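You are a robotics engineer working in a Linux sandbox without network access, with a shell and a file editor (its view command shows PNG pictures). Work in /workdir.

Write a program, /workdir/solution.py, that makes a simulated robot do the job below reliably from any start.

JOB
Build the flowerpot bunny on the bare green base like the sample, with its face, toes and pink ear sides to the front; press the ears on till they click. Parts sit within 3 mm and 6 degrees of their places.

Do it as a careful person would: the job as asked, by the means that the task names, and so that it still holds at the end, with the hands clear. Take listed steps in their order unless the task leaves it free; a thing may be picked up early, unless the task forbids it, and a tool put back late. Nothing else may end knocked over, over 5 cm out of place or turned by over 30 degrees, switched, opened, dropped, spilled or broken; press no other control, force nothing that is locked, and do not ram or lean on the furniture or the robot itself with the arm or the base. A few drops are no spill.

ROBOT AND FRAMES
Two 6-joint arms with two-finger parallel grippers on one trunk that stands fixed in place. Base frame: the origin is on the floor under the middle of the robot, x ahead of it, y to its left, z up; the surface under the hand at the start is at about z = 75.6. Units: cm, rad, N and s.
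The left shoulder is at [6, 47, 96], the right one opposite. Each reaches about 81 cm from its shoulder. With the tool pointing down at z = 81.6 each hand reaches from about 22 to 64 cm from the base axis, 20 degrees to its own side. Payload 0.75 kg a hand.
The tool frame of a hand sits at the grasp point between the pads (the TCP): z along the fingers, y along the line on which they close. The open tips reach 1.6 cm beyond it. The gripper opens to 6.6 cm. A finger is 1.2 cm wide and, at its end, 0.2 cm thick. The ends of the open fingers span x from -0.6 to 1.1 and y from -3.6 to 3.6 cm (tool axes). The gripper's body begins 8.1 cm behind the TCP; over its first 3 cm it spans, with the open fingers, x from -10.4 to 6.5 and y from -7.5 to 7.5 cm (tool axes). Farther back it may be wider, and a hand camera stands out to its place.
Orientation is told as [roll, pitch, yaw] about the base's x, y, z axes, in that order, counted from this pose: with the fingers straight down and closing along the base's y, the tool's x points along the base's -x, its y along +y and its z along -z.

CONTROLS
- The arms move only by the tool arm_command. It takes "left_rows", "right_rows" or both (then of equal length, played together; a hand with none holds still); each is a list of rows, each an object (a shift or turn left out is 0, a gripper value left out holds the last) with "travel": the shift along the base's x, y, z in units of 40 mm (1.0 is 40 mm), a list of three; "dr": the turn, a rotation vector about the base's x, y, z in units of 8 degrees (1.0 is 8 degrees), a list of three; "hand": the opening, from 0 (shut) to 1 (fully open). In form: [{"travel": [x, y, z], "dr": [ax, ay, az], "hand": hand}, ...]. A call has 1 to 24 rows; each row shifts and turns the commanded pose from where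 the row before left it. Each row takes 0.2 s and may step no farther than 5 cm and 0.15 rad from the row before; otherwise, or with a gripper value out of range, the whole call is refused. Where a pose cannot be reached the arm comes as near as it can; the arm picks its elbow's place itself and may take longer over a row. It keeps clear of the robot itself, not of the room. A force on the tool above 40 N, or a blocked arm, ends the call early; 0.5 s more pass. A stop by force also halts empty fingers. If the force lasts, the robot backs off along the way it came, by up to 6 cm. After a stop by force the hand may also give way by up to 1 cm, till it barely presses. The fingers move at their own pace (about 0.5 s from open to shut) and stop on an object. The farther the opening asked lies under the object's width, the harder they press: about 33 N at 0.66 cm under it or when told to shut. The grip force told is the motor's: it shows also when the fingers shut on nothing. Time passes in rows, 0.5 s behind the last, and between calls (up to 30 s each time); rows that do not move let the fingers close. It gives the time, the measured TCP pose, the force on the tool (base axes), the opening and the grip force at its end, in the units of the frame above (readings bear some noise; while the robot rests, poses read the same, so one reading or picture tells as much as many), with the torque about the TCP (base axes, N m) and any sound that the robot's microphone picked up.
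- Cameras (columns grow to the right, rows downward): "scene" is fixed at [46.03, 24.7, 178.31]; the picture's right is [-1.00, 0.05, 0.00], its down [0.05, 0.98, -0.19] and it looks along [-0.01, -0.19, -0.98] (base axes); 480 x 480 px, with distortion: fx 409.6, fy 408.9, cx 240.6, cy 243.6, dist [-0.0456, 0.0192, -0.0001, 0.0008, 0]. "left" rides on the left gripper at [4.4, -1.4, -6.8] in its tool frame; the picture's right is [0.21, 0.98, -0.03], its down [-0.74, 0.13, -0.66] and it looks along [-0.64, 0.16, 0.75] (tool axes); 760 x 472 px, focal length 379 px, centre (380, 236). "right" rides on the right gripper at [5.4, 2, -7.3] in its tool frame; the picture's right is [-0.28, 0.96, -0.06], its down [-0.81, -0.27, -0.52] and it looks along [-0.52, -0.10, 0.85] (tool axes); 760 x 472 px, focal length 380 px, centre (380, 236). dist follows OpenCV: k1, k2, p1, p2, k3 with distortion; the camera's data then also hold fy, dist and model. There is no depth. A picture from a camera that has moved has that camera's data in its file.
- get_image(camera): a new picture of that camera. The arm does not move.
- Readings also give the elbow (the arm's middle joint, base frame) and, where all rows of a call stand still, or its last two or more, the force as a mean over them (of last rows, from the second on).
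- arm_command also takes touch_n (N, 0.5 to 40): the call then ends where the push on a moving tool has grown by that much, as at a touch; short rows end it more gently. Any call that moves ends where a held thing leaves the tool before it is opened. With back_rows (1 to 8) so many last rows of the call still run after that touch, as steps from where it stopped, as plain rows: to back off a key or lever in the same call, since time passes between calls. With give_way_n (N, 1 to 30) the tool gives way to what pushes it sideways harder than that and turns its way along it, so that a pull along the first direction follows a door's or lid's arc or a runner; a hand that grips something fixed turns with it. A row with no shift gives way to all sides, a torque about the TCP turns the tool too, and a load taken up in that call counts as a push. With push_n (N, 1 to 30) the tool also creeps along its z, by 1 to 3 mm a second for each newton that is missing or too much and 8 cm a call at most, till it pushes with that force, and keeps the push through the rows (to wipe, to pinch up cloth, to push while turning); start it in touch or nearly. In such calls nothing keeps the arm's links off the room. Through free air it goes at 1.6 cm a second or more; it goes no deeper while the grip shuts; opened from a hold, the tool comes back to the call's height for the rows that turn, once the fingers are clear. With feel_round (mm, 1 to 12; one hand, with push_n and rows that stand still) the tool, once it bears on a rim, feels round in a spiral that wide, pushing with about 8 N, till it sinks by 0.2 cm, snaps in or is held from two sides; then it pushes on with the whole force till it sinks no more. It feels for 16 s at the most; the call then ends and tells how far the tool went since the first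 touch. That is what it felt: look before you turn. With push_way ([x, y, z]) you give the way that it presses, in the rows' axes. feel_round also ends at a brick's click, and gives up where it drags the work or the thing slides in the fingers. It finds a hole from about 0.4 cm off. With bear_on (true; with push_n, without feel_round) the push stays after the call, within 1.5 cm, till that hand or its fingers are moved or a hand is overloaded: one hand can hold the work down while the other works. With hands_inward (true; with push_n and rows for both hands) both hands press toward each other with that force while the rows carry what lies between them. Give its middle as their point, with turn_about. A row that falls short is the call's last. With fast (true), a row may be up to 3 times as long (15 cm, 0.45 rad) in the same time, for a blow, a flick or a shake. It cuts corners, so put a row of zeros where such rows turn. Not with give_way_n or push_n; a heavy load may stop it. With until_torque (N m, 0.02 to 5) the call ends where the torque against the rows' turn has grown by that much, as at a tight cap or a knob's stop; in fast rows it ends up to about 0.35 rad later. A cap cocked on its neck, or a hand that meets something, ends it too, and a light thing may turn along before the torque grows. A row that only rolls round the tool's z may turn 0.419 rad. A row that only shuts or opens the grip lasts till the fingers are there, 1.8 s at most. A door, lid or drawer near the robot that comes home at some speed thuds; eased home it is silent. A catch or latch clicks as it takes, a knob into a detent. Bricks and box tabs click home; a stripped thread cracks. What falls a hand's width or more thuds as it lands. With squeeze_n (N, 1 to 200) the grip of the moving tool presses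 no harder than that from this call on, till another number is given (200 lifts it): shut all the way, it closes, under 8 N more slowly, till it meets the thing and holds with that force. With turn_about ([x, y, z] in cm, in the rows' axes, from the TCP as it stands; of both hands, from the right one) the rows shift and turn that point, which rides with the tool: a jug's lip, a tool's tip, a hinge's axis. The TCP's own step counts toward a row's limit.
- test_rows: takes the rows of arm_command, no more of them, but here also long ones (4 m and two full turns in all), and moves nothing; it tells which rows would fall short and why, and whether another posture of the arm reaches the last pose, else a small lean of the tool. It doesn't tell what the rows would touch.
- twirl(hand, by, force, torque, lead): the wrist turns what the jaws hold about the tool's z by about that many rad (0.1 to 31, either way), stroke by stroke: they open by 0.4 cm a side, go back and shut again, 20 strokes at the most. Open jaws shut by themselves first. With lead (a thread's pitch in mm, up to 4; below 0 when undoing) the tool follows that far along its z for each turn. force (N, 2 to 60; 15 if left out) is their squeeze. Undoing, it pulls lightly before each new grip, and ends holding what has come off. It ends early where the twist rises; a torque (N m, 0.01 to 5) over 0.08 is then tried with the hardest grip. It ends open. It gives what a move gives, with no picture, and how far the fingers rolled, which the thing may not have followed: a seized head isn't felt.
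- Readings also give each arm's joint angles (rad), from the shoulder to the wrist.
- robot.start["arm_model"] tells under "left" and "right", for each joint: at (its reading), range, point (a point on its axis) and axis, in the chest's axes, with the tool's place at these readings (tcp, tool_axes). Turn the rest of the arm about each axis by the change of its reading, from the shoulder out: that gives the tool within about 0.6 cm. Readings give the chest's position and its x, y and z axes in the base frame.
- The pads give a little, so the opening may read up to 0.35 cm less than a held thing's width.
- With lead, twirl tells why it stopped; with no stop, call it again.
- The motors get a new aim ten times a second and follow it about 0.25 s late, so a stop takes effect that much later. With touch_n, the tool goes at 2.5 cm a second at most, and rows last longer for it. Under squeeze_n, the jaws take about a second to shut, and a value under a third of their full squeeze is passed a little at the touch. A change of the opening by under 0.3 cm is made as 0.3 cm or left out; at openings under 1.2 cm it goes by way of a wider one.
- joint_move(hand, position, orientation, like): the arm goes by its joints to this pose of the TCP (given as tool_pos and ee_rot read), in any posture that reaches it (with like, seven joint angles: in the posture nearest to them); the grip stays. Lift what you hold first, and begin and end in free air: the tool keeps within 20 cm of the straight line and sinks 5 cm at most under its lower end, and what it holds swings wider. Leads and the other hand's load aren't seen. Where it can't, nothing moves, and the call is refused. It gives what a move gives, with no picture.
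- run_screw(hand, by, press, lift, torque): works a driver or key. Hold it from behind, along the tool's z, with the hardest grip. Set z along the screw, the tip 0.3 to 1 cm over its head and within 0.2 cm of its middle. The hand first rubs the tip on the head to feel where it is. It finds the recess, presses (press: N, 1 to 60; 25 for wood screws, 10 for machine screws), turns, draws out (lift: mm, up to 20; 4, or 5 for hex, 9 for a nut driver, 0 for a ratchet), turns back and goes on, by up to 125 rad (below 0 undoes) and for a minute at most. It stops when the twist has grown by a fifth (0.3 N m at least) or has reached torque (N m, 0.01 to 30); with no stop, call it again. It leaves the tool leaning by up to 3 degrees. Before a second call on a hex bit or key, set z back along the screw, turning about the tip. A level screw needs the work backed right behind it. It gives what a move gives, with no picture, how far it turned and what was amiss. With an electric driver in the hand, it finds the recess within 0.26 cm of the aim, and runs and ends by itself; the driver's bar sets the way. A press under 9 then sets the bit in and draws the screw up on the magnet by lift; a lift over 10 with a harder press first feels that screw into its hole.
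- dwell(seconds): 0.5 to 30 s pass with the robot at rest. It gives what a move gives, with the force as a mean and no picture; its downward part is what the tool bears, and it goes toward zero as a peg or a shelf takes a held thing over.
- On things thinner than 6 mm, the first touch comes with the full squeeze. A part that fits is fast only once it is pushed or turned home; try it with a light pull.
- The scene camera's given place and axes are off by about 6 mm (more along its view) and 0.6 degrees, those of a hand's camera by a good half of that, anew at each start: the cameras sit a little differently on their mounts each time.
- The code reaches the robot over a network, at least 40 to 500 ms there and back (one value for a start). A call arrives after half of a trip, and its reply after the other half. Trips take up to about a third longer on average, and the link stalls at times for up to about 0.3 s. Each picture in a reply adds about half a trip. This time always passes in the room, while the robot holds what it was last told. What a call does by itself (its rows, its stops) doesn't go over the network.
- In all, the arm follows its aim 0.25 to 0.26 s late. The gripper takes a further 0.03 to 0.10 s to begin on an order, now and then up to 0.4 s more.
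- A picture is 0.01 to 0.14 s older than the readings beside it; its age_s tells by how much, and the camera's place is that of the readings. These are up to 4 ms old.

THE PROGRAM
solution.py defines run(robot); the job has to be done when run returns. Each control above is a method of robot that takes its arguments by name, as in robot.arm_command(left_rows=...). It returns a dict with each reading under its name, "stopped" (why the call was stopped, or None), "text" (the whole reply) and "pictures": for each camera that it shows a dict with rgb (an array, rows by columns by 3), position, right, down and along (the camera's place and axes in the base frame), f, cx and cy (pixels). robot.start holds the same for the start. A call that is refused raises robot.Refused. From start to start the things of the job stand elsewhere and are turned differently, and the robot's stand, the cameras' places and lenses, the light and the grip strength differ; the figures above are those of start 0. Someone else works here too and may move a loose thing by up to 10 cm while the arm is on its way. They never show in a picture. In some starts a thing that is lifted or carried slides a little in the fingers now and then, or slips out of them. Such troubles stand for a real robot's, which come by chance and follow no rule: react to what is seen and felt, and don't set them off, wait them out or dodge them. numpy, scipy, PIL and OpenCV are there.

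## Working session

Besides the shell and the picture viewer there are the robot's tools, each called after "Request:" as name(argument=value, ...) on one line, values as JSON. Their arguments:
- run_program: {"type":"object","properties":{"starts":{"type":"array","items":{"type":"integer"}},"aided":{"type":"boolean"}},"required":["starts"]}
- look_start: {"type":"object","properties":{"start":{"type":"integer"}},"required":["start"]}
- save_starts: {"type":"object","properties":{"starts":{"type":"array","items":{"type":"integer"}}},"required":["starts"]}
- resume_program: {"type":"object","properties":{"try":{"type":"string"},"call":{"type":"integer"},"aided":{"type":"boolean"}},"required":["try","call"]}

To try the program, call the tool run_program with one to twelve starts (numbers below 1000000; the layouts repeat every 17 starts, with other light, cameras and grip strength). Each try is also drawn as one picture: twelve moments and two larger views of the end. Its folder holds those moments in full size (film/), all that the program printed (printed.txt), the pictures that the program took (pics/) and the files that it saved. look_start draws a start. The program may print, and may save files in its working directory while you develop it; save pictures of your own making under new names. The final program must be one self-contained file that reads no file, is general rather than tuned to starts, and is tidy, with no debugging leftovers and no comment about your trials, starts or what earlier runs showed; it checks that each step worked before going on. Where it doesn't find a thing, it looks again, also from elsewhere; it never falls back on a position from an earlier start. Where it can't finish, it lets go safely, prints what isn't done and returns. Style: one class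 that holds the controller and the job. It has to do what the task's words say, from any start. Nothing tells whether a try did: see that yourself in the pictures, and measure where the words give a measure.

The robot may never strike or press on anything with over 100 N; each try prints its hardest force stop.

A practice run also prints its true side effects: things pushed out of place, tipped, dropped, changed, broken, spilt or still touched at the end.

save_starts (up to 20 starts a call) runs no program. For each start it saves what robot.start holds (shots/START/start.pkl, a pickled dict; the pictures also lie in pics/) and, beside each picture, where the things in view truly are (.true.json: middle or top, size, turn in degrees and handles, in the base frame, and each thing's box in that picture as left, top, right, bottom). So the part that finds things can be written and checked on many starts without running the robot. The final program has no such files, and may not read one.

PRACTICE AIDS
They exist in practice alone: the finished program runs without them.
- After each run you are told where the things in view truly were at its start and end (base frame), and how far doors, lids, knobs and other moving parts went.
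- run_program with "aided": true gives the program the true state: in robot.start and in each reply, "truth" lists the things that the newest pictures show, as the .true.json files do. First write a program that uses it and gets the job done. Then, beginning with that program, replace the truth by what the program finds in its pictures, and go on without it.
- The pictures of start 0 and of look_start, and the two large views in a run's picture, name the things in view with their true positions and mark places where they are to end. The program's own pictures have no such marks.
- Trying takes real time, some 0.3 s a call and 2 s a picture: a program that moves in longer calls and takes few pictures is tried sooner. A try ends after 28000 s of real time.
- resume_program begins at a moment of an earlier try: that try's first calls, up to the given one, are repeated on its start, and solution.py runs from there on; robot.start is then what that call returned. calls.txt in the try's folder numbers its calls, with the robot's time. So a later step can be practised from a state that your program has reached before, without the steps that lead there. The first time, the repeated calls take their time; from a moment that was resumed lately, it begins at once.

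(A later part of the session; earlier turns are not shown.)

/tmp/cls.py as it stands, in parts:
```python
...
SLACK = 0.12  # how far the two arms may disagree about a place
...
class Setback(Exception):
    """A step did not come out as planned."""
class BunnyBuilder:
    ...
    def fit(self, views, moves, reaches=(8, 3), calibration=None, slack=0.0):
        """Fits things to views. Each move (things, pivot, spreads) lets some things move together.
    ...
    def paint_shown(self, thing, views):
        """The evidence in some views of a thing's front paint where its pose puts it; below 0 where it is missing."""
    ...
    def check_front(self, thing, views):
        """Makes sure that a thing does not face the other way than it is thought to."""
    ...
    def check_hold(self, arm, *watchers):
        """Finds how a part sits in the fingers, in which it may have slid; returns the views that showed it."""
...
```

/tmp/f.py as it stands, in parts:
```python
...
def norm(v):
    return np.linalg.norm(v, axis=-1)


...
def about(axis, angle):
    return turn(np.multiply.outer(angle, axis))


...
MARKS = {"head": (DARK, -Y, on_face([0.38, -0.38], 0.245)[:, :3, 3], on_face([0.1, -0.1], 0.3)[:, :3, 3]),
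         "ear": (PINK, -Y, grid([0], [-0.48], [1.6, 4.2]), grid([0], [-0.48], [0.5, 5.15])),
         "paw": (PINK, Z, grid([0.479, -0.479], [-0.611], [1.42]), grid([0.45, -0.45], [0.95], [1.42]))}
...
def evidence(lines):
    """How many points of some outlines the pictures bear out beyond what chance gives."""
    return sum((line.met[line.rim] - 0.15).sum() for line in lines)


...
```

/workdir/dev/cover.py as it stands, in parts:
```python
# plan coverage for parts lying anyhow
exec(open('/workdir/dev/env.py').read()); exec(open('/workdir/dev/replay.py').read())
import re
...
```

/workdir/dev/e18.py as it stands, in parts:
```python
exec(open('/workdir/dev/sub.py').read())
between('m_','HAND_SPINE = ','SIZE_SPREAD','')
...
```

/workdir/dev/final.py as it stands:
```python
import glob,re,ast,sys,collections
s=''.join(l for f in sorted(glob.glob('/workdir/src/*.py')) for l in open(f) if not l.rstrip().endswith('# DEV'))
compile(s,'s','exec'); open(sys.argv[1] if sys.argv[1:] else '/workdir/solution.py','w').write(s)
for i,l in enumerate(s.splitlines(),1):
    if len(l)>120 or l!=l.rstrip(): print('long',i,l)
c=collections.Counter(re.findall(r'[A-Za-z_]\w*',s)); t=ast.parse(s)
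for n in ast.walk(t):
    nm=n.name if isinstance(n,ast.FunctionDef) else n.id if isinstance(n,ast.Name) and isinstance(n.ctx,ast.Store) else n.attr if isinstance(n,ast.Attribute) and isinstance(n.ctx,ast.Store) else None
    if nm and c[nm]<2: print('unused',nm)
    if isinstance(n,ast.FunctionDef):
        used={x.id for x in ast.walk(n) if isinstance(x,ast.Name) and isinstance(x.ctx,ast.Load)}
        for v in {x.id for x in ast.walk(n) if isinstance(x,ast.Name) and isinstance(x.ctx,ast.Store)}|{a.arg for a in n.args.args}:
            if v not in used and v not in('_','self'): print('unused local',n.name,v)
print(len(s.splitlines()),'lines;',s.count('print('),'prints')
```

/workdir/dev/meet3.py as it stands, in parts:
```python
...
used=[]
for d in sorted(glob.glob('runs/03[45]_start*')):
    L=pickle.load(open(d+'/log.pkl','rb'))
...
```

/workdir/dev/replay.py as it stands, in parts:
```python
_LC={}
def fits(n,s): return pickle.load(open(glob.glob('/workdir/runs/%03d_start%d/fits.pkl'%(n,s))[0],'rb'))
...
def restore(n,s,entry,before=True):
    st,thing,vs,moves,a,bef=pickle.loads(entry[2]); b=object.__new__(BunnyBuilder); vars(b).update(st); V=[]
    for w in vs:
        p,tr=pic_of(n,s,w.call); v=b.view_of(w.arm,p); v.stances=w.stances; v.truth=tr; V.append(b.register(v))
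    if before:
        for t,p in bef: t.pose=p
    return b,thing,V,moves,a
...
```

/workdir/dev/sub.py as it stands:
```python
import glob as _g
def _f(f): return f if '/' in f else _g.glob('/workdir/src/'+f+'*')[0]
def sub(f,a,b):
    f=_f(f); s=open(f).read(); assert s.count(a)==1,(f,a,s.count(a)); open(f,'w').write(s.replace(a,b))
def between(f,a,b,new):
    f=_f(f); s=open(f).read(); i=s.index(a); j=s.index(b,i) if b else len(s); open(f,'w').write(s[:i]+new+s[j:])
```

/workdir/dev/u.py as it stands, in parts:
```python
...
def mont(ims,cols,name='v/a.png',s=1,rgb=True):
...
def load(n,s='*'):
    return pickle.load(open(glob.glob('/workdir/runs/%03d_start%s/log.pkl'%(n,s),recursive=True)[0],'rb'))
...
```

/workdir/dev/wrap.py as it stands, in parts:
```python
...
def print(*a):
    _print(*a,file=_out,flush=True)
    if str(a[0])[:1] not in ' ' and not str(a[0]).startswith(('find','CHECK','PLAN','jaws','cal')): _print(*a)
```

View /workdir/v/a.png

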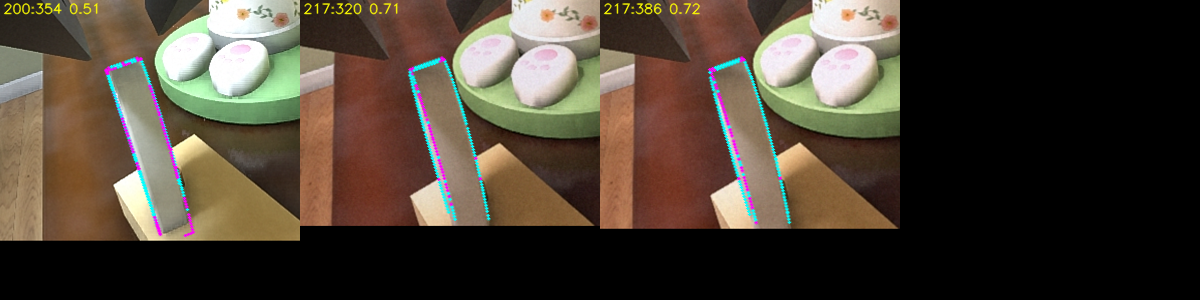

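```bash
cd /workdir && cat > dev/front.py <<'EOF'
exec(open('/workdir/dev/env.py').read()); exec(open('/workdir/dev/replay.py').read())
R={}
for d in sorted(glob.glob('runs/03[45]_start*')+glob.glob('runs/040_start*')):
    n,s=int(d[5:8]),int(d.split('start')[1]); last=None
    for e in fits(n,s):
        if e[1]=='confirm' or (e[1]=='sight' and last!='sight'):
            t=pickle.loads(e[2])[1]
            if t.kind in MARKS:
                b,t,V,moves,a=restore(n,s,e,False); o=[]
                for pose in t.pose@about(Z,[0,np.pi]):
                    t.pose=pose; L=b.fit(V,[([t],pose,0)],(3,),slack=SLACK*(len(V)-1)); o.append((evidence(L),b.paint_shown(t,V)))
                R.setdefault((t.kind,e[1]),[]).append((*np.subtract(*o),n,s,e[0]))
        if e[1]!='held': last=e[1]
    _LC.clear()
pickle.dump(R,open('/tmp/front.pkl','wb'))
for k,v in R.items():
    v=np.array(v); P=[0,2,10,25,50]
    print(k,len(v),'outline',np.percentile(v[:,0],P).round(),'paint',np.percentile(v[:,1],P).round(),'sum',np.percentile(v[:,:2].sum(1),P).round())
    print('   paint<0:',v[v[:,1]<0].round(1).tolist()[:8])
EOF
python3 dev/front.py; grep -n "def check_front" -A14 dev/src_035/r_job.py
```

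```text
('paw', 'confirm') 176 outline [-2.  0. 12. 20. 33.] paint [-16.  -3.   3.  10.  15.] sum [-11.   1.  15.  33.  47.]
   paint<0: [[0.1, -0.4, 34.0, 162.0, 75.0], [19.6, -6.2, 34.0, 169.0, 72.0], [2.4, -0.0, 34.0, 169.0, 107.0], [25.5, -15.9, 34.0, 169.0, 111.0], [1.5, -12.0, 35.0, 166.0, 105.0], [0.9, -0.7, 35.0, 178.0, 73.0], [5.2, -0.2, 35.0, 178.0, 76.0], [29.6, -3.1, 35.0, 182.0, 131.0]]
('paw', 'sight') 56 outline [16. 19. 26. 32. 43.] paint [ 4.  7.  9. 12. 15.] sum [33. 35. 40. 49. 58.]
   paint<0: []
('head', 'confirm') 69 outline [-4. -3.  0.  3. 12.] paint [0. 0. 0. 0. 0.] sum [-4. -3.  0.  4. 16.]
   paint<0: []
('head', 'sight') 27 outline [ 6.  7.  9. 13. 17.] paint [0. 0. 0. 5. 8.] sum [ 6.  7. 12. 20. 25.]
   paint<0: []
('ear', 'confirm') 189 outline [-21. -17.  -4.   1.   4.] paint [0. 0. 0. 0. 0.] sum [-21. -17.  -4.   1.   4.]
   paint<0: []
('ear', 'sight') 54 outline [-2.  2.  6. 10. 15.] paint [0. 4. 4. 4. 4.] sum [ 1.  6. 10. 14. 19.]
   paint<0: []
54:    def check_front(self, thing, views):
55-        """Makes sure that a thing does not face the other way than it is thought to."""
56-        believed, before = self.paint_shown(thing, views), thing.pose
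57-        thing.pose = before @ about(Z, np.pi)
58-        print('  front', round(believed, 1), round(self.paint_shown(thing, views), 1))  # DEV
59-        if thing.kind != "paw" and self.paint_shown(thing, views) > believed + 1.4:
60-            raise Setback(f"the {thing.kind} faces the other way")
61-        thing.pose = before
62-
63-    def check_hold(self, arm, *watchers):
64-        """Finds how a part sits in the fingers, in which it may have slid; returns the views that showed it."""
65-        views = [self.snap(eye) for eye in (arm, *watchers)]
66-        if not self.holds(arm):
67-            raise Setback(f"the {arm.load.kind} has slipped out of the fingers")
68-        believed, trials = self.place_of(arm.load), []
```

```bash
cd /workdir && cat > dev/e19.py <<'EOF'
exec(open('/workdir/dev/sub.py').read())
between('r_','    def check_front(','    def check_hold(','''    def check_front(self, thing, views):
        """Makes sure by its paint that a thing does not face the other way; a paw's outline has a say as well."""
        before, shown = thing.pose, []
        for pose in before @ about(Z, [0, np.pi]):
            thing.pose = pose
            lines = self.fit(views, [([thing], pose, 0)], (3,), slack=SLACK * (len(views) - 1))
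            shown.append((self.paint_shown(thing, views), evidence(lines)))
        by_paint, by_outline = np.subtract(shown[1], shown[0])
        print('  front %.1f %.1f' % (by_paint, by_outline))  # DEV
        if by_paint > 1.4 and (thing.kind != "paw" or by_outline > 5):
            raise Setback(f"the {thing.kind} faces the other way")
        thing.pose = before

''')
EOF
python3 dev/e19.py; cat > dev/forces.py <<'EOF'
exec(open('dev/env.py').read())
o=[]
for d in sorted(sum((glob.glob('runs/%03d_start*'%int(a)) for a in sys.argv[1:]),[])):
    L=pickle.load(open(d+'/log.pkl','rb'))
    for i,(n,k,r) in enumerate(L):
        if n=='arm_command':
            s='left' if 'left_rows' in k else 'right'; f=np.array(r[s+'_contact_force'])
            o.append((round(float(norm(f)),1),d[5:],i,f.tolist(),'hand' in k[s+'_rows'][0],r[s+'_grip_width'],round(r[s+'_tool_pos'][2],1),r['stopped']))
for x in sorted(o,reverse=True)[:10]: print(x)
for x in o:
    if x[-1]: print('STOP',x)
EOF
python3 dev/forces.py 34 35 40; cat runs/036_start203/printed.txt | tail -3; grep -v "arm_command$\|get_image$" runs/036_start203/calls.txt | head
```

```text
(25.3, '040_start203', 387, [2.0, -1.3, 25.2], False, 0.83, 92.1, None)
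(25.3, '035_start179', 377, [-8.5, -5.9, 23.1], False, 0.82, 91.9, None)
(24.9, '034_start174', 383, [-7.9, -5.6, 22.9], False, 0.85, 91.3, None)
(24.2, '034_start172', 466, [3.2, 3.1, 23.8], False, 0.84, 92.2, None)
(23.4, '040_start202', 406, [2.0, -1.1, 23.3], False, 0.86, 92.4, None)
(23.3, '040_start200', 343, [-0.1, 1.3, 23.3], False, 0.91, 93.0, None)
(23.2, '034_start162', 531, [-6.8, -2.5, 22.0], False, 0.82, 91.8, None)
(22.9, '040_start217', 645, [-1.6, 1.2, 22.8], False, 0.89, 93.1, None)
(22.8, '035_start179', 376, [-8.0, -6.4, 20.4], False, 0.82, 92.0, None)
(22.2, '035_start171', 353, [-5.9, -4.5, 20.9], False, 0.87, 91.0, None)
STOP (5.5, '035_start185', 154, [3.1, -4.5, 0.6], True, 2.79, 80.7, 'stopped in row 1 (left hand): the force on the tool passed its limit at 40 N (the readings are from after the stop); the commanded pose is now the measured one')
Setback: the head is not where it was
The bunny is built.
```

```bash
cd /workdir && python3 - <<'EOF'
exec(open('dev/env.py').read())
fs=sorted(glob.glob('runs/036_start203/pics/*.png'),key=lambda f:int(os.path.basename(f).split('_')[0]))[29:]
print(len(fs))
ims=[]
for f in fs[:132]:
    im=cv2.resize(cv2.imread(f)[::-1,::-1,::-1],(152,94),interpolation=cv2.INTER_AREA)
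    ims.append(cv2.putText(np.ascontiguousarray(im),os.path.basename(f)[:5],(2,10),0,.35,(255,255,0),1))
mont(ims,11)
EOF
grep -n -B12 -A4 " released paw 2.[78]" runs/035_start185/out.txt | tail -12 | cut -c1-200; python3 - <<'EOF'
import pickle
L=pickle.load(open('/workdir/runs/035_start185/log.pkl','rb'))
for n,k,r in L[152:157]: print(n,str(k)[:90],r.get('left_grip_width'),r.get('left_tool_pos'),r.get('left_contact_force'),r.get('left_finger_force'))
EOF
```

```text
188
107-  147 held paw support [0.51, 0.47] all 0.52 moved [ 0.    0.01 -0.01] [-0.3 -0.2 -0.1]
108-  147 sight paw support [0.51, 0.45] all 0.62 moved [ 0.    0.01 -0.  ] [-0.  -0.1  0. ]
109-  offset [0.03 0.1  1.1 ] [0.05 0.1  1.09] [-0.3  0.2 -0.2]
110-  creep 3 0.04
111-  down [ 0.01 -0.04 -0.7 ] [7.4, -10.8, -3.1]
112-  BEAR 0 [0. 0. 0.] [ 0.012  0.001 -0.011] [2.9, -6.2, 1.9]
113-  home [ 0.11 -0.07  0.03] [2.9, -6.2, 1.9]
114:  released paw 2.79
115-  159 seated paw support [0.64, 0.54] all 0.69 moved [ 0.08 -0.26 -0.02] [-0.1  0.   2. ]
116-  sits paw 0.64 [ 0.06 -0.01  0.07 -0.    0.  ] twist 1.0
117-CHECKPOINT 159 t 331.0
118-PLAN 2 pot left 0.36
arm_command {'left_rows': [{'travel': [0.09940775967660365, 0.07556486795823991, 0.0014896257907928145 2.29 [42.32, 2.95, 80.48] [-8.0, 11.8, 4.1] 19.7
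arm_command {'left_rows': [{'travel': [0.08233161326150018, 0.018708660215592476, 0.28246080862876255] 2.29 [42.33, 2.95, 80.47] [2.9, -6.2, 1.9] 19.1
arm_command {'left_rows': [{'hand': 0.42272727272727273}, {}]} 2.79 [42.39, 2.79, 80.72] [3.1, -4.5, 0.6] 0.1
arm_command {'left_rows': [{'hand': 0.42272727272727273}, {}]} 2.79 [42.4, 2.79, 80.71] [3.7, -4.5, 1.0] 0.1
arm_command {'left_rows': [{'travel': [0.13548246100282668, -0.19055586461876783, 0.9497346908850979], 2.79 [42.71, 2.54, 85.56] [2.0, -4.2, -2.4] 0.1
```

View /workdir/v/a.png

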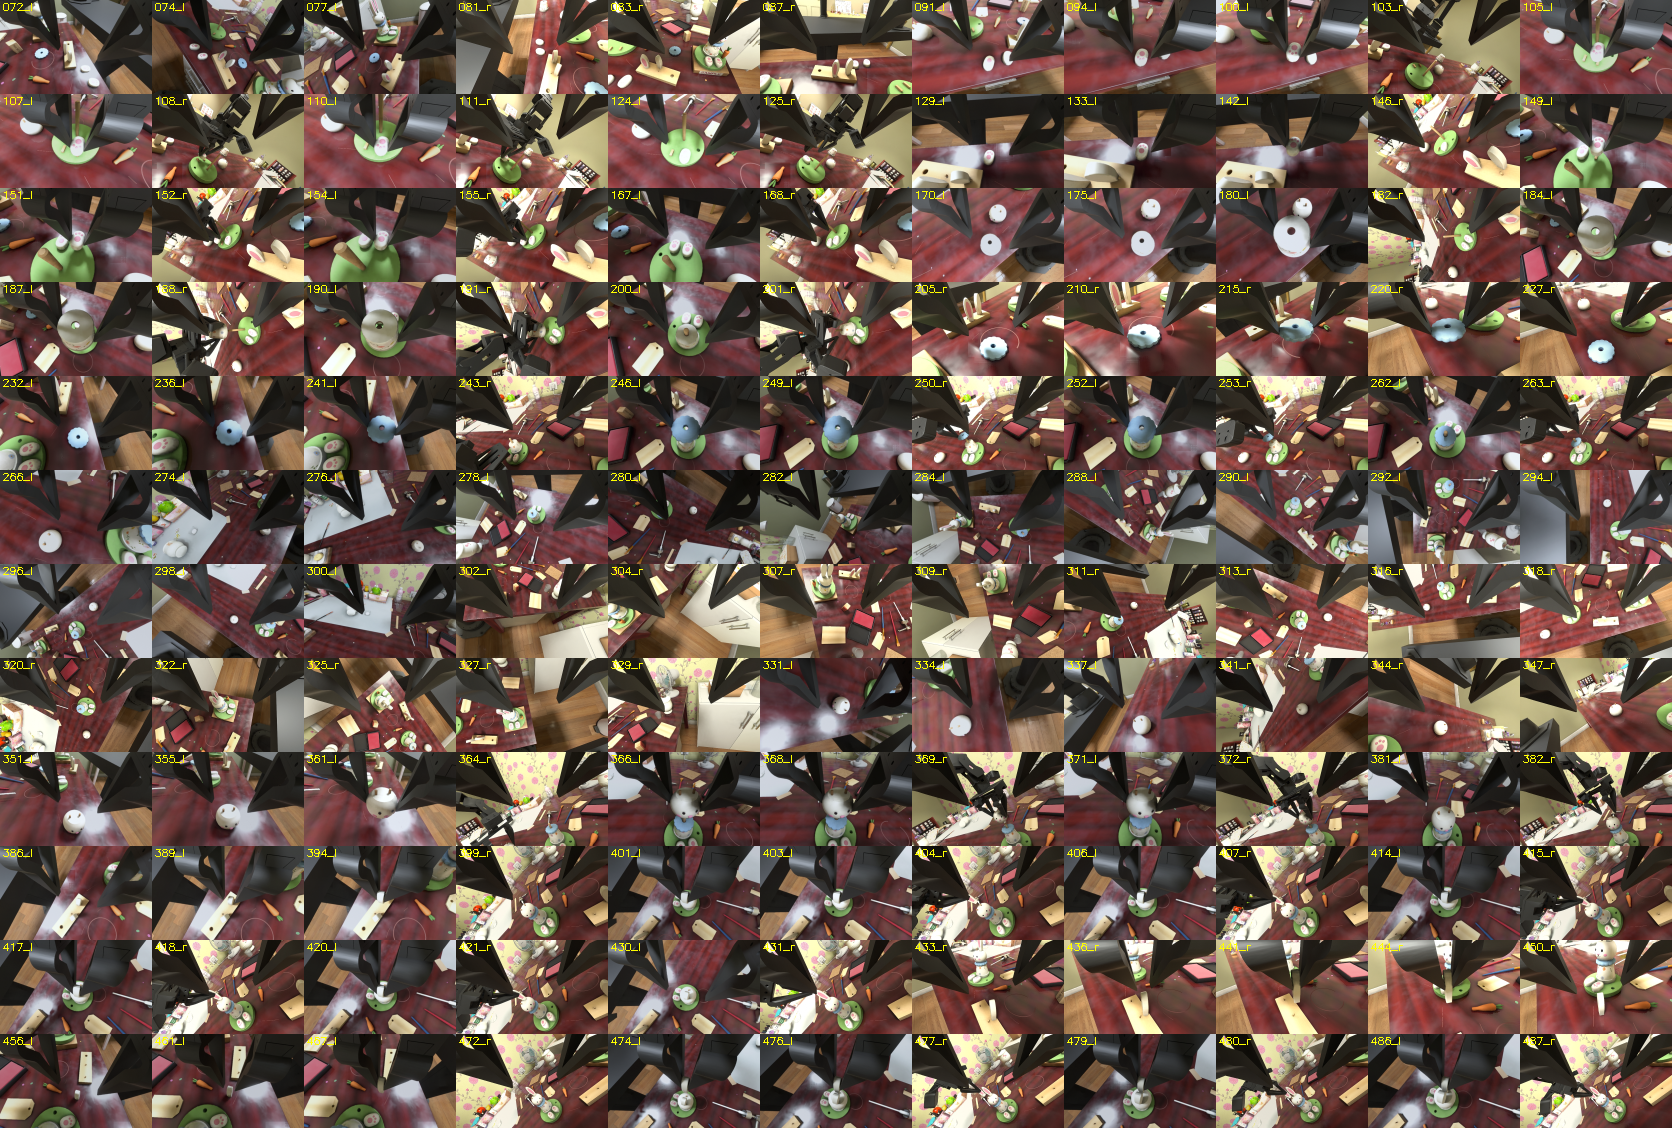

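```bash
cd /workdir && python3 dev/final.py && cp solution.py dev/solution_041.py && rm -rf dev/src_041 && cp -r src dev/src_041
```

```text
unused __init__
1871 lines; 3 prints
```

Request:
run_program(starts=[212,213,214,215,216,219,220,221,222,223,224,234])

```text
start 212: the program ran to its end; ended at 2522 s after 1598 calls; force stops 0; side effects: none; picture: runs/041_start212/film.png
truly, at the start (base frame, cm): green plaster base middle [46.2, 5.0, 80.9], turned -87.0 degrees; wooden bunny paw middle [32.0, 30.6, 76.9], turned -70.0 degrees; wooden bunny paw middle [44.4, -8.0, 76.9], turned -129.0 degrees; flowered clay pot middle [42.4, 15.0, 78.7], turned -13.0 degrees; blue pleated ruff middle [35.0, 2.0, 76.7], turned -52.0 degrees; wooden bunny head middle [35.0, 10.3, 78.5], turned 127.0 degrees; wooden carrot ornament middle [33.1, -8.8, 76.9], turned 13.0 degrees; wooden bunny ear middle [38.3, -9.5, 80.6], turned -16.0 degrees; wooden bunny ear middle [39.0, -13.9, 80.6], turned -123.0 degrees; drying peg holder middle [39.9, -13.2, 77.3], turned -82.0 degrees; sample flowerpot bunny middle [49.4, -28.3, 85.7], turned -85.0 degrees; wooden gift tag middle [57.8, 0.9, 76.4], turned -24.0 degrees; rubber stamp middle [59.8, -23.4, 77.6], turned -120.0 degrees; soap pump middle [64.7, 13.4, 77.7], turned 97.0 degrees
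truly, at the end (base frame, cm): green plaster base middle [46.4, 4.8, 80.9], turned -85.0 degrees; wooden bunny paw middle [51.6, 14.8, 76.9], turned 106.0 degrees; wooden bunny paw middle [43.1, 2.9, 78.5], turned -85.0 degrees; flowered clay pot middle [42.4, 15.0, 78.7], turned -13.0 degrees; blue pleated ruff middle [35.0, 2.0, 76.7], turned -52.0 degrees; wooden bunny head middle [35.0, 10.3, 78.5], turned 127.0 degrees; wooden carrot ornament middle [33.1, -8.8, 76.9], turned 13.0 degrees; wooden bunny ear middle [38.3, -9.5, 80.6], turned -16.0 degrees; wooden bunny ear middle [39.0, -13.9, 80.6], turned -123.0 degrees; sample flowerpot bunny middle [49.4, -28.3, 85.7], turned -85.0 degrees; rubber stamp middle [59.8, -23.4, 77.6], turned -120.0 degrees; drying peg holder middle [39.9, -13.2, 77.3], turned -82.0 degrees; wooden plaque middle [71.2, -28.2, 76.6], turned 98.0 degrees; soap pump plunger middle [84.4, -22.4, 94.3], slid to -0.0 (shut 0.0, open 1.2)
truly, parts that move: soap pump plunger slides from 0 (shut) to 12 (open) mm: -0 at the start, -0 to -0 on the way, -0 at the end; ink pad lid turns from 0 (shut) to 180 (open) degrees: 180 at the start, 180 to 180 on the way, 180 at the end; top drawer unit drawer slides from 0 (shut) to 455 (open) mm: 0 at the start, 0 to 0 on the way, 0 at the end
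Setback: no loose paw is in sight
Setback: the paw does not go on
Setback: the paw does not go on
Setback: the paw does not go on
Setback: the right camera has no view of the work
Setback: the paw does not go on
Setback: the paw does not go on
Setback: the paw does not go on
Setback: the paw does not go on
Setback: the paw does not go on
Setback: the paw does not go on
Setback: the paw does not go on
Setback: the paw does not go on
Setback: the paw does not go on
Setback: the paw does not go on
Not done: the paw is not in its seat; the pot is not in its seat; the ruff is not in its seat; the head is not in its seat; the ear is not in its seat; the ear is not in its seat; the carrot is not in its seat

start 213: the program ran to its end; ended at 777 s after 483 calls; force stops 0; side effects: none; picture: runs/041_start213/film.png
truly, at the start (base frame, cm): green plaster base middle [48.0, -4.0, 80.6], turned -89.0 degrees; wooden bunny paw middle [42.1, 21.5, 76.8], turned 105.0 degrees; wooden bunny paw middle [35.6, 14.0, 76.8], turned 114.0 degrees; flowered clay pot middle [55.9, 13.6, 78.5], turned 95.0 degrees; blue pleated ruff middle [48.8, 5.9, 76.5], turned 179.0 degrees; wooden bunny head middle [36.2, 5.1, 78.3], turned 71.0 degrees; wooden carrot ornament middle [36.4, -12.7, 76.7], turned 122.0 degrees; wooden bunny ear middle [47.2, -15.5, 80.3], turned -71.0 degrees; wooden bunny ear middle [46.4, -19.8, 80.3], turned -36.0 degrees; drying peg holder middle [45.7, -20.1, 77.2], turned -95.0 degrees; sample flowerpot bunny middle [53.7, -36.0, 85.3], turned -90.0 degrees; wooden gift tag middle [62.9, -8.9, 76.2], turned 10.0 degrees; ink pad middle [64.9, -17.9, 76.9], turned -82.0 degrees; rubber stamp middle [63.1, -31.3, 77.3], turned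 -89.0 degrees
truly, at the end (base frame, cm): green plaster base middle [48.4, -4.2, 80.6], turned -88.0 degrees; wooden bunny paw middle [45.2, -5.8, 78.3], turned -88.0 degrees; wooden bunny paw middle [45.1, -2.9, 78.3], turned -89.0 degrees; flowered clay pot middle [49.5, -4.1, 80.0], turned 83.0 degrees; blue pleated ruff middle [49.5, -4.1, 82.8], turned -117.0 degrees; wooden bunny head middle [49.5, -4.1, 85.4], turned -88.0 degrees; wooden carrot ornament middle [47.8, -8.4, 79.5], turned 167.0 degrees; wooden bunny ear middle [49.5, -3.2, 89.7], turned -88.0 degrees; wooden bunny ear middle [49.6, -5.1, 89.7], turned -89.0 degrees; sample flowerpot bunny middle [53.7, -36.0, 85.3], turned -90.0 degrees; drying peg holder middle [45.7, -20.1, 77.2], turned -95.0 degrees; rubber stamp middle [63.1, -31.3, 77.3], turned -89.0 degrees; wooden plaque middle [72.7, -35.7, 76.5], turned -82.0 degrees; ink pad middle [64.9, -17.9, 76.9], turned -82.0 degrees
truly, parts that move: soap pump plunger slides from 0 (shut) to 12 (open) mm: -0 at the start, -0 to -0 on the way, -0 at the end; ink pad lid turns from 0 (shut) to 180 (open) degrees: 180 at the start, 180 to 180 on the way, 180 at the end
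The bunny is built.

start 214: the program ran to its end; ended at 882 s after 435 calls; force stops 0; side effects: none; picture: runs/041_start214/film.png
truly, at the start (base frame, cm): green plaster base middle [44.1, -14.0, 81.0], turned -174.0 degrees; wooden bunny paw middle [28.8, 9.5, 76.9], turned -143.0 degrees; wooden bunny paw middle [42.2, 22.5, 76.9], turned 39.0 degrees; flowered clay pot middle [43.9, 13.2, 78.8], turned 16.0 degrees; blue pleated ruff middle [33.9, 11.9, 76.7], turned 27.0 degrees; wooden bunny head middle [40.0, 0.1, 78.6], turned -129.0 degrees; wooden carrot ornament middle [33.4, -0.5, 76.9], turned -29.0 degrees; wooden bunny ear middle [33.1, -9.7, 80.7], turned -175.0 degrees; wooden bunny ear middle [35.2, -16.1, 80.7], turned -114.0 degrees; drying peg holder middle [34.2, -15.3, 77.3], turned -86.0 degrees; sample flowerpot bunny middle [43.4, -38.3, 86.0], turned -91.0 degrees; wooden gift tag middle [55.4, -13.3, 76.4], turned 2.0 degrees; ink pad middle [54.8, -23.8, 77.0], turned -93.0 degrees; rubber stamp middle [53.3, -34.2, 77.6], turned -89.0 degrees; soap pump middle [60.5, 0.8, 77.7], turned 89.0 degrees; ink pad lid middle [61.9, -24.2, 76.5], turned to 180.0 degrees (shut 0.0, open 180.0)
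truly, at the end (base frame, cm): green plaster base middle [44.3, -14.0, 81.0], turned -177.0 degrees; wooden bunny paw middle [45.6, -10.4, 78.5], turned -178.0 degrees; wooden bunny paw middle [42.4, -10.6, 78.5], turned -177.0 degrees; flowered clay pot middle [44.3, -15.2, 80.4], turned 45.0 degrees; blue pleated ruff middle [44.3, -15.3, 83.4], turned 90.0 degrees; wooden bunny head middle [44.3, -15.2, 86.2], turned -176.0 degrees; wooden carrot ornament middle [39.9, -13.5, 79.9], turned 63.0 degrees; wooden bunny ear middle [43.3, -15.3, 90.7], turned -177.0 degrees; wooden bunny ear middle [45.4, -15.2, 90.7], turned -177.0 degrees; sample flowerpot bunny middle [43.4, -38.3, 86.0], turned -91.0 degrees; rubber stamp middle [53.3, -34.2, 77.6], turned -89.0 degrees; soap pump plunger middle [75.3, -37.2, 94.3], slid to -0.0 (shut 0.0, open 1.2); soap pump middle [76.1, -37.4, 85.1], turned -108.0 degrees; wooden plaque middle [61.4, -41.2, 76.6], turned -90.0 degrees; ink pad middle [54.8, -23.8, 77.0], turned -93.0 degrees; measuring cup middle [69.3, -35.2, 78.4], turned -93.0 degrees
truly, parts that move: ink pad lid turns from 0 (shut) to 180 (open) degrees: 180 at the start, 180 to 180 on the way, 180 at the end; soap pump plunger slides from 0 (shut) to 12 (open) mm: -0 at the start, -0 to -0 on the way, -0 at the end
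The bunny is built.

start 215: the program ran to its end; ended at 961 s after 471 calls; force stops 0; side effects: none; picture: runs/041_start215/film.png
truly, at the start (base frame, cm): green plaster base middle [50.4, 2.0, 79.9], turned -87.0 degrees; wooden bunny paw middle [38.3, 3.4, 75.8], turned -25.0 degrees; wooden bunny paw middle [55.8, 19.7, 75.8], turned -173.0 degrees; flowered clay pot middle [56.3, 13.3, 77.6], turned -63.0 degrees; blue pleated ruff middle [45.8, 36.5, 75.5], turned 178.0 degrees; wooden bunny head middle [41.9, 20.5, 77.4], turned 87.0 degrees; wooden carrot ornament middle [57.3, -16.7, 75.8], turned -13.0 degrees; wooden bunny ear middle [46.2, -11.5, 79.6], turned -64.0 degrees; wooden bunny ear middle [45.3, -14.6, 79.6], turned -157.0 degrees; drying peg holder middle [44.5, -15.8, 76.2], turned -96.0 degrees; sample flowerpot bunny middle [53.8, -29.4, 84.9], turned -82.0 degrees; rubber stamp middle [63.7, -24.2, 76.4], turned -67.0 degrees; wooden gift tag middle [66.0, -2.6, 75.2], turned 9.0 degrees; ink pad middle [70.1, -11.9, 75.9], turned -129.0 degrees
truly, at the end (base frame, cm): green plaster base middle [50.9, 2.1, 79.9], turned -91.0 degrees; wooden bunny paw middle [47.4, 3.8, 77.4], turned -91.0 degrees; wooden bunny paw middle [47.3, 0.7, 77.4], turned -91.0 degrees; flowered clay pot middle [52.1, 2.0, 79.2], turned -19.0 degrees; blue pleated ruff middle [52.1, 2.1, 82.3], turned -88.0 degrees; wooden bunny head middle [52.1, 2.1, 85.1], turned -90.0 degrees; wooden carrot ornament middle [50.1, -2.2, 78.7], turned 73.0 degrees; wooden bunny ear middle [52.1, 3.1, 89.6], turned -90.0 degrees; wooden bunny ear middle [52.1, 1.1, 89.6], turned -89.0 degrees; sample flowerpot bunny middle [53.8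, -29.4, 84.9], turned -82.0 degrees; rubber stamp middle [63.7, -24.2, 76.4], turned -67.0 degrees; drying peg holder middle [44.5, -15.8, 76.2], turned -96.0 degrees
truly, parts that move: soap pump plunger slides from 0 (shut) to 12 (open) mm: -0 at the start, -0 to -0 on the way, -0 at the end; ink pad lid turns from 0 (shut) to 180 (open) degrees: 180 at the start, 180 to 180 on the way, 180 at the end
Setback: the pot is not where it was
The bunny is built.

start 216: the program ran to its end; ended at 936 s after 577 calls; force stops 0; side effects: none; picture: runs/041_start216/film.png
truly, at the start (base frame, cm): green plaster base middle [51.0, 12.2, 81.2], turned 89.0 degrees; wooden bunny paw middle [49.9, 31.8, 77.3], turned -90.0 degrees; wooden bunny paw middle [57.0, -5.2, 77.3], turned -3.0 degrees; flowered clay pot middle [38.2, 38.7, 79.1], turned 26.0 degrees; blue pleated ruff middle [43.4, 20.2, 77.0], turned -138.0 degrees; wooden bunny head middle [53.0, 23.7, 78.9], turned 24.0 degrees; wooden carrot ornament middle [45.1, -20.5, 77.2], turned 15.0 degrees; wooden bunny ear middle [42.5, -6.1, 80.9], turned -96.0 degrees; wooden bunny ear middle [45.8, -8.0, 80.9], turned 122.0 degrees; drying peg holder middle [45.5, -9.5, 77.7], turned -48.0 degrees; sample flowerpot bunny middle [56.0, -21.9, 86.1], turned -81.0 degrees; rubber stamp middle [67.6, -15.7, 77.9], turned -79.0 degrees; wooden gift tag middle [65.6, 5.3, 76.7], turned -173.0 degrees; ink pad middle [70.4, -4.2, 77.4], turned -112.0 degrees
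truly, at the end (base frame, cm): green plaster base middle [51.0, 11.9, 81.2], turned 84.0 degrees; wooden bunny paw middle [54.6, 13.2, 78.8], turned 84.0 degrees; wooden bunny paw middle [54.3, 10.1, 78.8], turned 84.0 degrees; flowered clay pot middle [49.8, 12.0, 80.6], turned -68.0 degrees; blue pleated ruff middle [49.8, 12.0, 83.5], turned -72.0 degrees; wooden bunny head middle [49.9, 12.0, 86.2], turned 86.0 degrees; wooden carrot ornament middle [52.2, 16.0, 80.1], turned -4.0 degrees; wooden bunny ear middle [49.8, 11.0, 90.6], turned 84.0 degrees; wooden bunny ear middle [50.0, 13.0, 90.6], turned 87.0 degrees; sample flowerpot bunny middle [56.0, -21.9, 86.1], turned -81.0 degrees; drying peg holder middle [45.7, -9.5, 77.7], turned -48.0 degrees
truly, parts that move: soap pump plunger slides from 0 (shut) to 12 (open) mm: -0 at the start, -0 to -0 on the way, -0 at the end; ink pad lid turns from 0 (shut) to 180 (open) degrees: 180 at the start, 180 to 180 on the way, 180 at the end
The bunny is built.

start 219: the program ran to its end; ended at 751 s after 449 calls; force stops 0; side effects: none; picture: runs/041_start219/film.png
truly, at the start (base frame, cm): green plaster base middle [46.4, 3.4, 81.6], turned -72.0 degrees; wooden bunny paw middle [40.4, 37.7, 77.6], turned 29.0 degrees; wooden bunny paw middle [56.1, -1.5, 77.6], turned 156.0 degrees; flowered clay pot middle [53.3, 23.7, 79.4], turned 58.0 degrees; blue pleated ruff middle [47.6, 16.4, 77.3], turned 36.0 degrees; wooden bunny head middle [39.7, 24.5, 79.2], turned -164.0 degrees; wooden carrot ornament middle [56.5, -13.6, 77.5], turned 61.0 degrees; wooden bunny ear middle [43.2, -9.9, 81.3], turned 22.0 degrees; wooden bunny ear middle [42.4, -12.5, 81.3], turned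 -175.0 degrees; drying peg holder middle [42.4, -12.5, 78.0], turned -110.0 degrees; sample flowerpot bunny middle [55.1, -24.5, 86.6], turned -82.0 degrees; rubber stamp middle [64.9, -17.9, 78.2], turned -79.0 degrees; wooden gift tag middle [63.3, 3.0, 77.0], turned 12.0 degrees; ink pad middle [67.6, -7.2, 77.6], turned -109.0 degrees
truly, at the end (base frame, cm): green plaster base middle [46.6, 3.3, 81.6], turned -74.0 degrees; wooden bunny paw middle [43.7, 0.9, 79.1], turned -74.0 degrees; wooden bunny paw middle [42.8, 3.8, 79.1], turned -74.0 degrees; flowered clay pot middle [47.7, 3.6, 81.0], turned -177.0 degrees; blue pleated ruff middle [47.7, 3.6, 84.0], turned 128.0 degrees; wooden bunny head middle [47.7, 3.6, 86.8], turned -74.0 degrees; wooden carrot ornament middle [47.0, -1.0, 80.5], turned 122.0 degrees; wooden bunny ear middle [47.5, 4.6, 91.2], turned -73.0 degrees; wooden bunny ear middle [48.0, 2.6, 91.2], turned -76.0 degrees; sample flowerpot bunny middle [55.1, -24.5, 86.6], turned -82.0 degrees; drying peg holder middle [42.4, -12.7, 78.0], turned -110.0 degrees; rubber stamp middle [64.9, -17.9, 78.2], turned -79.0 degrees
truly, parts that move: soap pump plunger slides from 0 (shut) to 12 (open) mm: -0 at the start, -0 to -0 on the way, -0 at the end; ink pad lid turns from 0 (shut) to 180 (open) degrees: 180 at the start, 180 to 180 on the way, 180 at the end
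The bunny is built.

start 220: the program ran to its end; ended at 825 s after 453 calls; force stops 0; side effects: none; picture: runs/041_start220/film.png
truly, at the start (base frame, cm): green plaster base middle [46.2, 12.0, 81.3], turned -86.0 degrees; wooden bunny paw middle [32.2, 8.9, 77.4], turned -126.0 degrees; wooden bunny paw middle [32.1, 4.2, 77.4], turned -118.0 degrees; flowered clay pot middle [36.9, 37.3, 79.2], turned -13.0 degrees; blue pleated ruff middle [44.0, -8.7, 77.1], turned 85.0 degrees; wooden bunny head middle [46.0, 24.3, 79.0], turned 180.0 degrees; wooden carrot ornament middle [46.2, 1.0, 77.4], turned 49.0 degrees; wooden bunny ear middle [35.9, -0.5, 81.0], turned -88.0 degrees; wooden bunny ear middle [35.8, -4.3, 81.0], turned 54.0 degrees; sample flowerpot bunny middle [39.7, -21.1, 86.1], turned -96.0 degrees; drying peg holder middle [34.5, -4.0, 77.8], turned -109.0 degrees; rubber stamp middle [52.0, -14.1, 79.1], turned -61.0 degrees; wooden gift tag middle [55.9, 4.2, 76.9], turned -15.0 degrees; ink pad middle [60.8, -6.7, 77.6], turned -132.0 degrees; wooden plaque middle [62.2, -23.8, 77.1], turned -112.0 degrees; ink pad lid middle [66.5, -11.9, 77.0], turned to 180.0 degrees (shut 0.0, open 180.0)
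truly, at the end (base frame, cm): green plaster base middle [46.6, 11.9, 81.3], turned -89.0 degrees; wooden bunny paw middle [43.2, 10.3, 78.9], turned -89.0 degrees; wooden bunny paw middle [43.2, 13.3, 78.9], turned -89.0 degrees; flowered clay pot middle [47.7, 11.9, 80.7], turned -147.0 degrees; blue pleated ruff middle [47.7, 11.9, 83.6], turned -129.0 degrees; wooden bunny head middle [47.8, 11.9, 86.3], turned -90.0 degrees; wooden carrot ornament middle [45.9, 7.7, 80.2], turned 76.0 degrees; wooden bunny ear middle [47.8, 10.9, 90.6], turned -90.0 degrees; wooden bunny ear middle [47.8, 12.9, 90.6], turned -88.0 degrees; sample flowerpot bunny middle [39.7, -21.1, 86.1], turned -96.0 degrees; soap pump plunger middle [77.7, -21.9, 94.8], slid to -0.0 (shut 0.0, open 1.2); wooden plaque middle [62.2, -23.8, 77.1], turned -112.0 degrees; rubber stamp middle [52.0, -14.1, 79.1], turned -61.0 degrees; soap pump middle [78.5, -22.2, 85.6], turned -111.0 degrees
truly, parts that move: ink pad lid turns from 0 (shut) to 180 (open) degrees: 180 at the start, 180 to 180 on the way, 180 at the end; soap pump plunger slides from 0 (shut) to 12 (open) mm: -0 at the start, -0 to -0 on the way, -0 at the end; top drawer unit drawer slides from 0 (shut) to 455 (open) mm: 0 at the start, 0 to 0 on the way, 0 at the end
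The bunny is built.

start 221: the program ran to its end; ended at 692 s after 424 calls; force stops 0; side effects: none; picture: runs/041_start221/film.png
truly, at the start (base frame, cm): green plaster base middle [48.6, 1.1, 80.1], turned -101.0 degrees; wooden bunny paw middle [42.0, 29.0, 76.3], turned 95.0 degrees; wooden bunny paw middle [31.8, -24.7, 76.3], turned -180.0 degrees; flowered clay pot middle [36.8, -0.1, 78.0], turned -89.0 degrees; blue pleated ruff middle [54.7, 17.4, 76.0], turned 77.0 degrees; wooden bunny head middle [43.1, 19.7, 77.8], turned -172.0 degrees; wooden carrot ornament middle [47.2, -11.0, 76.2], turned 110.0 degrees; wooden bunny ear middle [39.2, -6.8, 79.8], turned -100.0 degrees; wooden bunny ear middle [37.0, -10.1, 79.8], turned 121.0 degrees; drying peg holder middle [38.1, -10.7, 76.6], turned -92.0 degrees; sample flowerpot bunny middle [44.6, -31.5, 84.9], turned -89.0 degrees; rubber stamp middle [54.5, -27.9, 76.9], turned -90.0 degrees; wooden gift tag middle [60.6, -7.3, 75.7], turned -2.0 degrees; ink pad middle [61.9, -17.4, 76.4], turned -120.0 degrees
truly, at the end (base frame, cm): green plaster base middle [49.2, 1.0, 80.1], turned -104.0 degrees; wooden bunny paw middle [45.5, 0.4, 77.8], turned -105.0 degrees; wooden bunny paw middle [46.3, 3.2, 77.8], turned -104.0 degrees; flowered clay pot middle [50.3, 0.7, 79.5], turned -10.0 degrees; blue pleated ruff middle [50.3, 0.7, 82.4], turned 110.0 degrees; wooden bunny head middle [50.3, 0.8, 85.1], turned -105.0 degrees; wooden carrot ornament middle [47.5, -2.8, 79.1], turned 106.0 degrees; wooden bunny ear middle [50.5, 1.7, 89.4], turned -104.0 degrees; wooden bunny ear middle [50.0, -0.2, 89.4], turned -105.0 degrees; sample flowerpot bunny middle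 [44.6, -31.5, 84.9], turned -89.0 degrees; rubber stamp middle [54.5, -27.9, 76.9], turned -90.0 degrees; soap pump plunger middle [78.7, -32.5, 93.6], slid to -0.0 (shut 0.0, open 1.2); wooden plaque middle [65.8, -34.6, 75.9], turned -79.0 degrees; soap pump middle [79.6, -32.8, 84.5], turned -112.0 degrees; ink pad middle [61.9, -17.4, 76.4], turned -120.0 degrees; measuring cup middle [73.0, -30.1, 77.8], turned -97.0 degrees
truly, parts that move: soap pump plunger slides from 0 (shut) to 12 (open) mm: -0 at the start, -0 to -0 on the way, -0 at the end; ink pad lid turns from 0 (shut) to 180 (open) degrees: 180 at the start, 180 to 180 on the way, 180 at the end
The bunny is built.

start 222: the program ran to its end; ended at 687 s after 436 calls; force stops 0; side effects: none; picture: runs/041_start222/film.png
truly, at the start (base frame, cm): green plaster base middle [54.4, 1.7, 79.9], turned -99.0 degrees; wooden bunny paw middle [45.8, 11.7, 75.9], turned -82.0 degrees; wooden bunny paw middle [50.7, 20.5, 75.9], turned 127.0 degrees; flowered clay pot middle [63.2, 12.2, 77.7], turned -63.0 degrees; blue pleated ruff middle [59.2, 27.9, 75.6], turned -30.0 degrees; wooden bunny head middle [40.8, -1.6, 77.5], turned -141.0 degrees; wooden carrot ornament middle [58.9, -11.7, 75.8], turned 86.0 degrees; wooden bunny ear middle [50.0, -9.1, 79.6], turned 29.0 degrees; wooden bunny ear middle [48.7, -13.7, 79.6], turned -169.0 degrees; drying peg holder middle [49.6, -14.2, 76.3], turned -105.0 degrees; sample flowerpot bunny middle [52.7, -32.1, 84.8], turned -91.0 degrees; rubber stamp middle [63.9, -29.0, 77.5], turned -89.0 degrees
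truly, at the end (base frame, cm): green plaster base middle [55.1, 1.6, 79.9], turned -101.0 degrees; wooden bunny paw middle [51.3, 0.7, 77.4], turned -101.0 degrees; wooden bunny paw middle [52.0, 3.9, 77.4], turned -101.0 degrees; flowered clay pot middle [56.2, 1.3, 79.2], turned -29.0 degrees; blue pleated ruff middle [56.2, 1.4, 82.2], turned -83.0 degrees; wooden bunny head middle [56.2, 1.4, 85.0], turned -103.0 degrees; wooden carrot ornament middle [53.4, -2.5, 78.7], turned -177.0 degrees; wooden bunny ear middle [56.4, 2.4, 89.4], turned -102.0 degrees; wooden bunny ear middle [56.0, 0.4, 89.4], turned -102.0 degrees; sample flowerpot bunny middle [52.7, -32.1, 84.8], turned -91.0 degrees; rubber stamp middle [63.9, -29.0, 77.5], turned -89.0 degrees; drying peg holder middle [49.6, -14.2, 76.3], turned -105.0 degrees
truly, parts that move: ink pad lid turns from 0 (shut) to 180 (open) degrees: 180 at the start, 180 to 180 on the way, 180 at the end; soap pump plunger slides from 0 (shut) to 12 (open) mm: -0 at the start, -0 to -0 on the way, -0 at the end
The bunny is built.

start 223: the program ran to its end; ended at 886 s after 439 calls; force stops 0; side effects: none; picture: runs/041_start223/film.png
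truly, at the start (base frame, cm): green plaster base middle [47.4, 1.7, 81.1], turned -108.0 degrees; wooden bunny paw middle [45.3, 14.2, 77.2], turned -131.0 degrees; wooden bunny paw middle [33.2, -6.7, 77.2], turned 171.0 degrees; flowered clay pot middle [44.9, 22.4, 79.0], turned 62.0 degrees; blue pleated ruff middle [37.8, 10.3, 76.9], turned -15.0 degrees; wooden bunny head middle [54.9, 17.2, 78.8], turned 139.0 degrees; wooden carrot ornament middle [47.4, -9.8, 77.1], turned 172.0 degrees; wooden bunny ear middle [41.9, -8.7, 80.8], turned -3.0 degrees; wooden bunny ear middle [38.8, -14.4, 80.8], turned 91.0 degrees; drying peg holder middle [39.4, -13.1, 77.6], turned -113.0 degrees; sample flowerpot bunny middle [42.4, -28.6, 86.0], turned -103.0 degrees; ink pad middle [54.1, -13.1, 77.3], turned -103.0 degrees; rubber stamp middle [53.2, -27.5, 77.8], turned -92.0 degrees; wooden gift tag middle [61.2, -1.3, 76.6], turned -45.0 degrees; ink pad lid middle [61.3, -14.7, 76.7], turned to 180.0 degrees (shut 0.0, open 180.0)
truly, at the end (base frame, cm): green plaster base middle [47.9, 1.6, 81.1], turned -111.0 degrees; wooden bunny paw middle [45.3, 4.3, 78.7], turned -111.0 degrees; wooden bunny paw middle [44.1, 1.4, 78.7], turned -111.0 degrees; flowered clay pot middle [49.0, 1.1, 80.5], turned 131.0 degrees; blue pleated ruff middle [49.0, 1.1, 83.5], turned 118.0 degrees; wooden bunny head middle [49.0, 1.1, 86.2], turned -110.0 degrees; wooden carrot ornament middle [45.6, -2.1, 80.0], turned 174.0 degrees; wooden bunny ear middle [49.3, 2.1, 90.6], turned -110.0 degrees; wooden bunny ear middle [48.6, 0.2, 90.6], turned -109.0 degrees; sample flowerpot bunny middle [42.4, -28.6, 86.0], turned -103.0 degrees; rubber stamp middle [53.2, -27.5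, 77.8], turned -92.0 degrees; wooden plaque middle [63.4, -31.5, 76.8], turned -140.0 degrees; soap pump plunger middle [79.6, -30.6, 94.5], slid to -0.0 (shut 0.0, open 1.2); soap pump middle [80.4, -30.9, 85.3], turned -113.0 degrees; drying peg holder middle [39.3, -13.1, 77.6], turned -112.0 degrees; ink pad middle [54.1, -13.1, 77.3], turned -103.0 degrees
truly, parts that move: ink pad lid turns from 0 (shut) to 180 (open) degrees: 180 at the start, 180 to 180 on the way, 180 at the end; soap pump plunger slides from 0 (shut) to 12 (open) mm: -0 at the start, -0 to -0 on the way, -0 at the end
The bunny is built.

start 224: the program ran to its end; ended at 677 s after 434 calls; force stops 0; side effects: none; picture: runs/041_start224/film.png
truly, at the start (base frame, cm): green plaster base middle [46.1, -5.3, 81.4], turned -79.0 degrees; wooden bunny paw middle [41.8, -16.6, 77.3], turned 36.0 degrees; wooden bunny paw middle [58.1, 21.1, 77.3], turned -42.0 degrees; flowered clay pot middle [42.7, 13.3, 79.2], turned -62.0 degrees; blue pleated ruff middle [45.9, 23.8, 77.1], turned -148.0 degrees; wooden bunny head middle [52.7, 4.6, 79.0], turned -47.0 degrees; wooden carrot ornament middle [49.8, -17.0, 77.3], turned -88.0 degrees; wooden bunny ear middle [35.0, -8.6, 81.1], turned 45.0 degrees; wooden bunny ear middle [35.0, -16.9, 81.1], turned -64.0 degrees; drying peg holder middle [35.1, -14.3, 77.8], turned -97.0 degrees; sample flowerpot bunny middle [45.8, -36.5, 86.4], turned -94.0 degrees; wooden gift tag middle [60.8, -11.8, 76.8], turned -2.0 degrees; ink pad middle [60.4, -21.9, 77.4], turned -85.0 degrees; rubber stamp middle [56.3, -33.3, 77.8], turned -93.0 degrees; ink pad lid middle [67.6, -21.2, 76.9], turned to 180.0 degrees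 (shut 0.0, open 180.0); small paintbrush middle [69.2, -9.2, 77.0], turned -3.0 degrees
truly, at the end (base frame, cm): green plaster base middle [46.4, -5.4, 81.4], turned -80.0 degrees; wooden bunny paw middle [43.2, -7.5, 78.9], turned -80.0 degrees; wooden bunny paw middle [42.6, -4.4, 78.9], turned -80.0 degrees; flowered clay pot middle [47.6, -5.2, 80.8], turned -136.0 degrees; blue pleated ruff middle [47.6, -5.2, 83.8], turned -55.0 degrees; wooden bunny head middle [47.5, -5.2, 86.6], turned -81.0 degrees; wooden carrot ornament middle [46.3, -9.8, 80.3], turned -170.0 degrees; wooden bunny ear middle [47.4, -4.1, 91.1], turned -80.0 degrees; wooden bunny ear middle [47.7, -6.2, 91.1], turned -82.0 degrees; sample flowerpot bunny middle [45.8, -36.5, 86.4], turned -94.0 degrees; rubber stamp middle [56.3, -33.3, 77.8], turned -93.0 degrees; soap pump plunger middle [79.1, -37.0, 94.7], slid to -0.0 (shut 0.0, open 1.2); wooden plaque middle [65.0, -40.0, 77.0], turned -94.0 degrees; ink pad middle [60.4, -21.9, 77.4], turned -85.0 degrees; soap pump middle [79.9, -37.3, 85.5], turned -112.0 degrees; measuring cup middle [73.3, -34.6, 78.8], turned -97.0 degrees
truly, parts that move: ink pad lid turns from 0 (shut) to 180 (open) degrees: 180 at the start, 180 to 180 on the way, 180 at the end; soap pump plunger slides from 0 (shut) to 12 (open) mm: -0 at the start, -0 to -0 on the way, -0 at the end
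The bunny is built.

start 234: the program ran to its end; ended at 773 s after 473 calls; force stops 0; side effects: none; picture: runs/041_start234/film.png
truly, at the start (base frame, cm): green plaster base middle [54.8, 4.8, 81.7], turned -62.0 degrees; wooden bunny paw middle [44.3, 9.6, 77.5], turned 38.0 degrees; wooden bunny paw middle [48.4, 32.3, 77.5], turned -126.0 degrees; flowered clay pot middle [51.5, 24.4, 79.4], turned -104.0 degrees; blue pleated ruff middle [48.1, -22.3, 77.2], turned -47.0 degrees; wooden bunny head middle [44.8, 20.9, 79.2], turned -10.0 degrees; wooden carrot ornament middle [57.3, -10.2, 77.5], turned -163.0 degrees; wooden bunny ear middle [47.4, -4.6, 81.4], turned 93.0 degrees; wooden bunny ear middle [48.7, -10.3, 81.4], turned 6.0 degrees; drying peg holder middle [49.5, -8.2, 77.9], turned -74.0 degrees; sample flowerpot bunny middle [62.8, -23.2, 86.8], turned -85.0 degrees
truly, at the end (base frame, cm): green plaster base middle [55.0, 4.7, 81.7], turned -61.0 degrees; wooden bunny paw middle [52.6, 1.6, 79.1], turned -61.0 degrees; wooden bunny paw middle [51.0, 4.4, 79.1], turned -61.0 degrees; flowered clay pot middle [56.1, 5.4, 81.0], turned 18.0 degrees; blue pleated ruff middle [56.2, 5.3, 84.1], turned -67.0 degrees; wooden bunny head middle [56.1, 5.3, 87.0], turned -62.0 degrees; wooden carrot ornament middle [56.5, 0.4, 80.5], turned 179.0 degrees; wooden bunny ear middle [55.6, 6.3, 91.6], turned -60.0 degrees; wooden bunny ear middle [56.6, 4.4, 91.6], turned -63.0 degrees; sample flowerpot bunny middle [62.8, -23.2, 86.8], turned -85.0 degrees; drying peg holder middle [49.5, -8.2, 77.9], turned -74.0 degrees
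truly, parts that move: soap pump plunger slides from 0 (shut) to 12 (open) mm: -0 at the start, -0 to -0 on the way, -0 at the end; ink pad lid turns from 0 (shut) to 180 (open) degrees: 180 at the start, 180 to 180 on the way, 180 at the end
The bunny is built.
```

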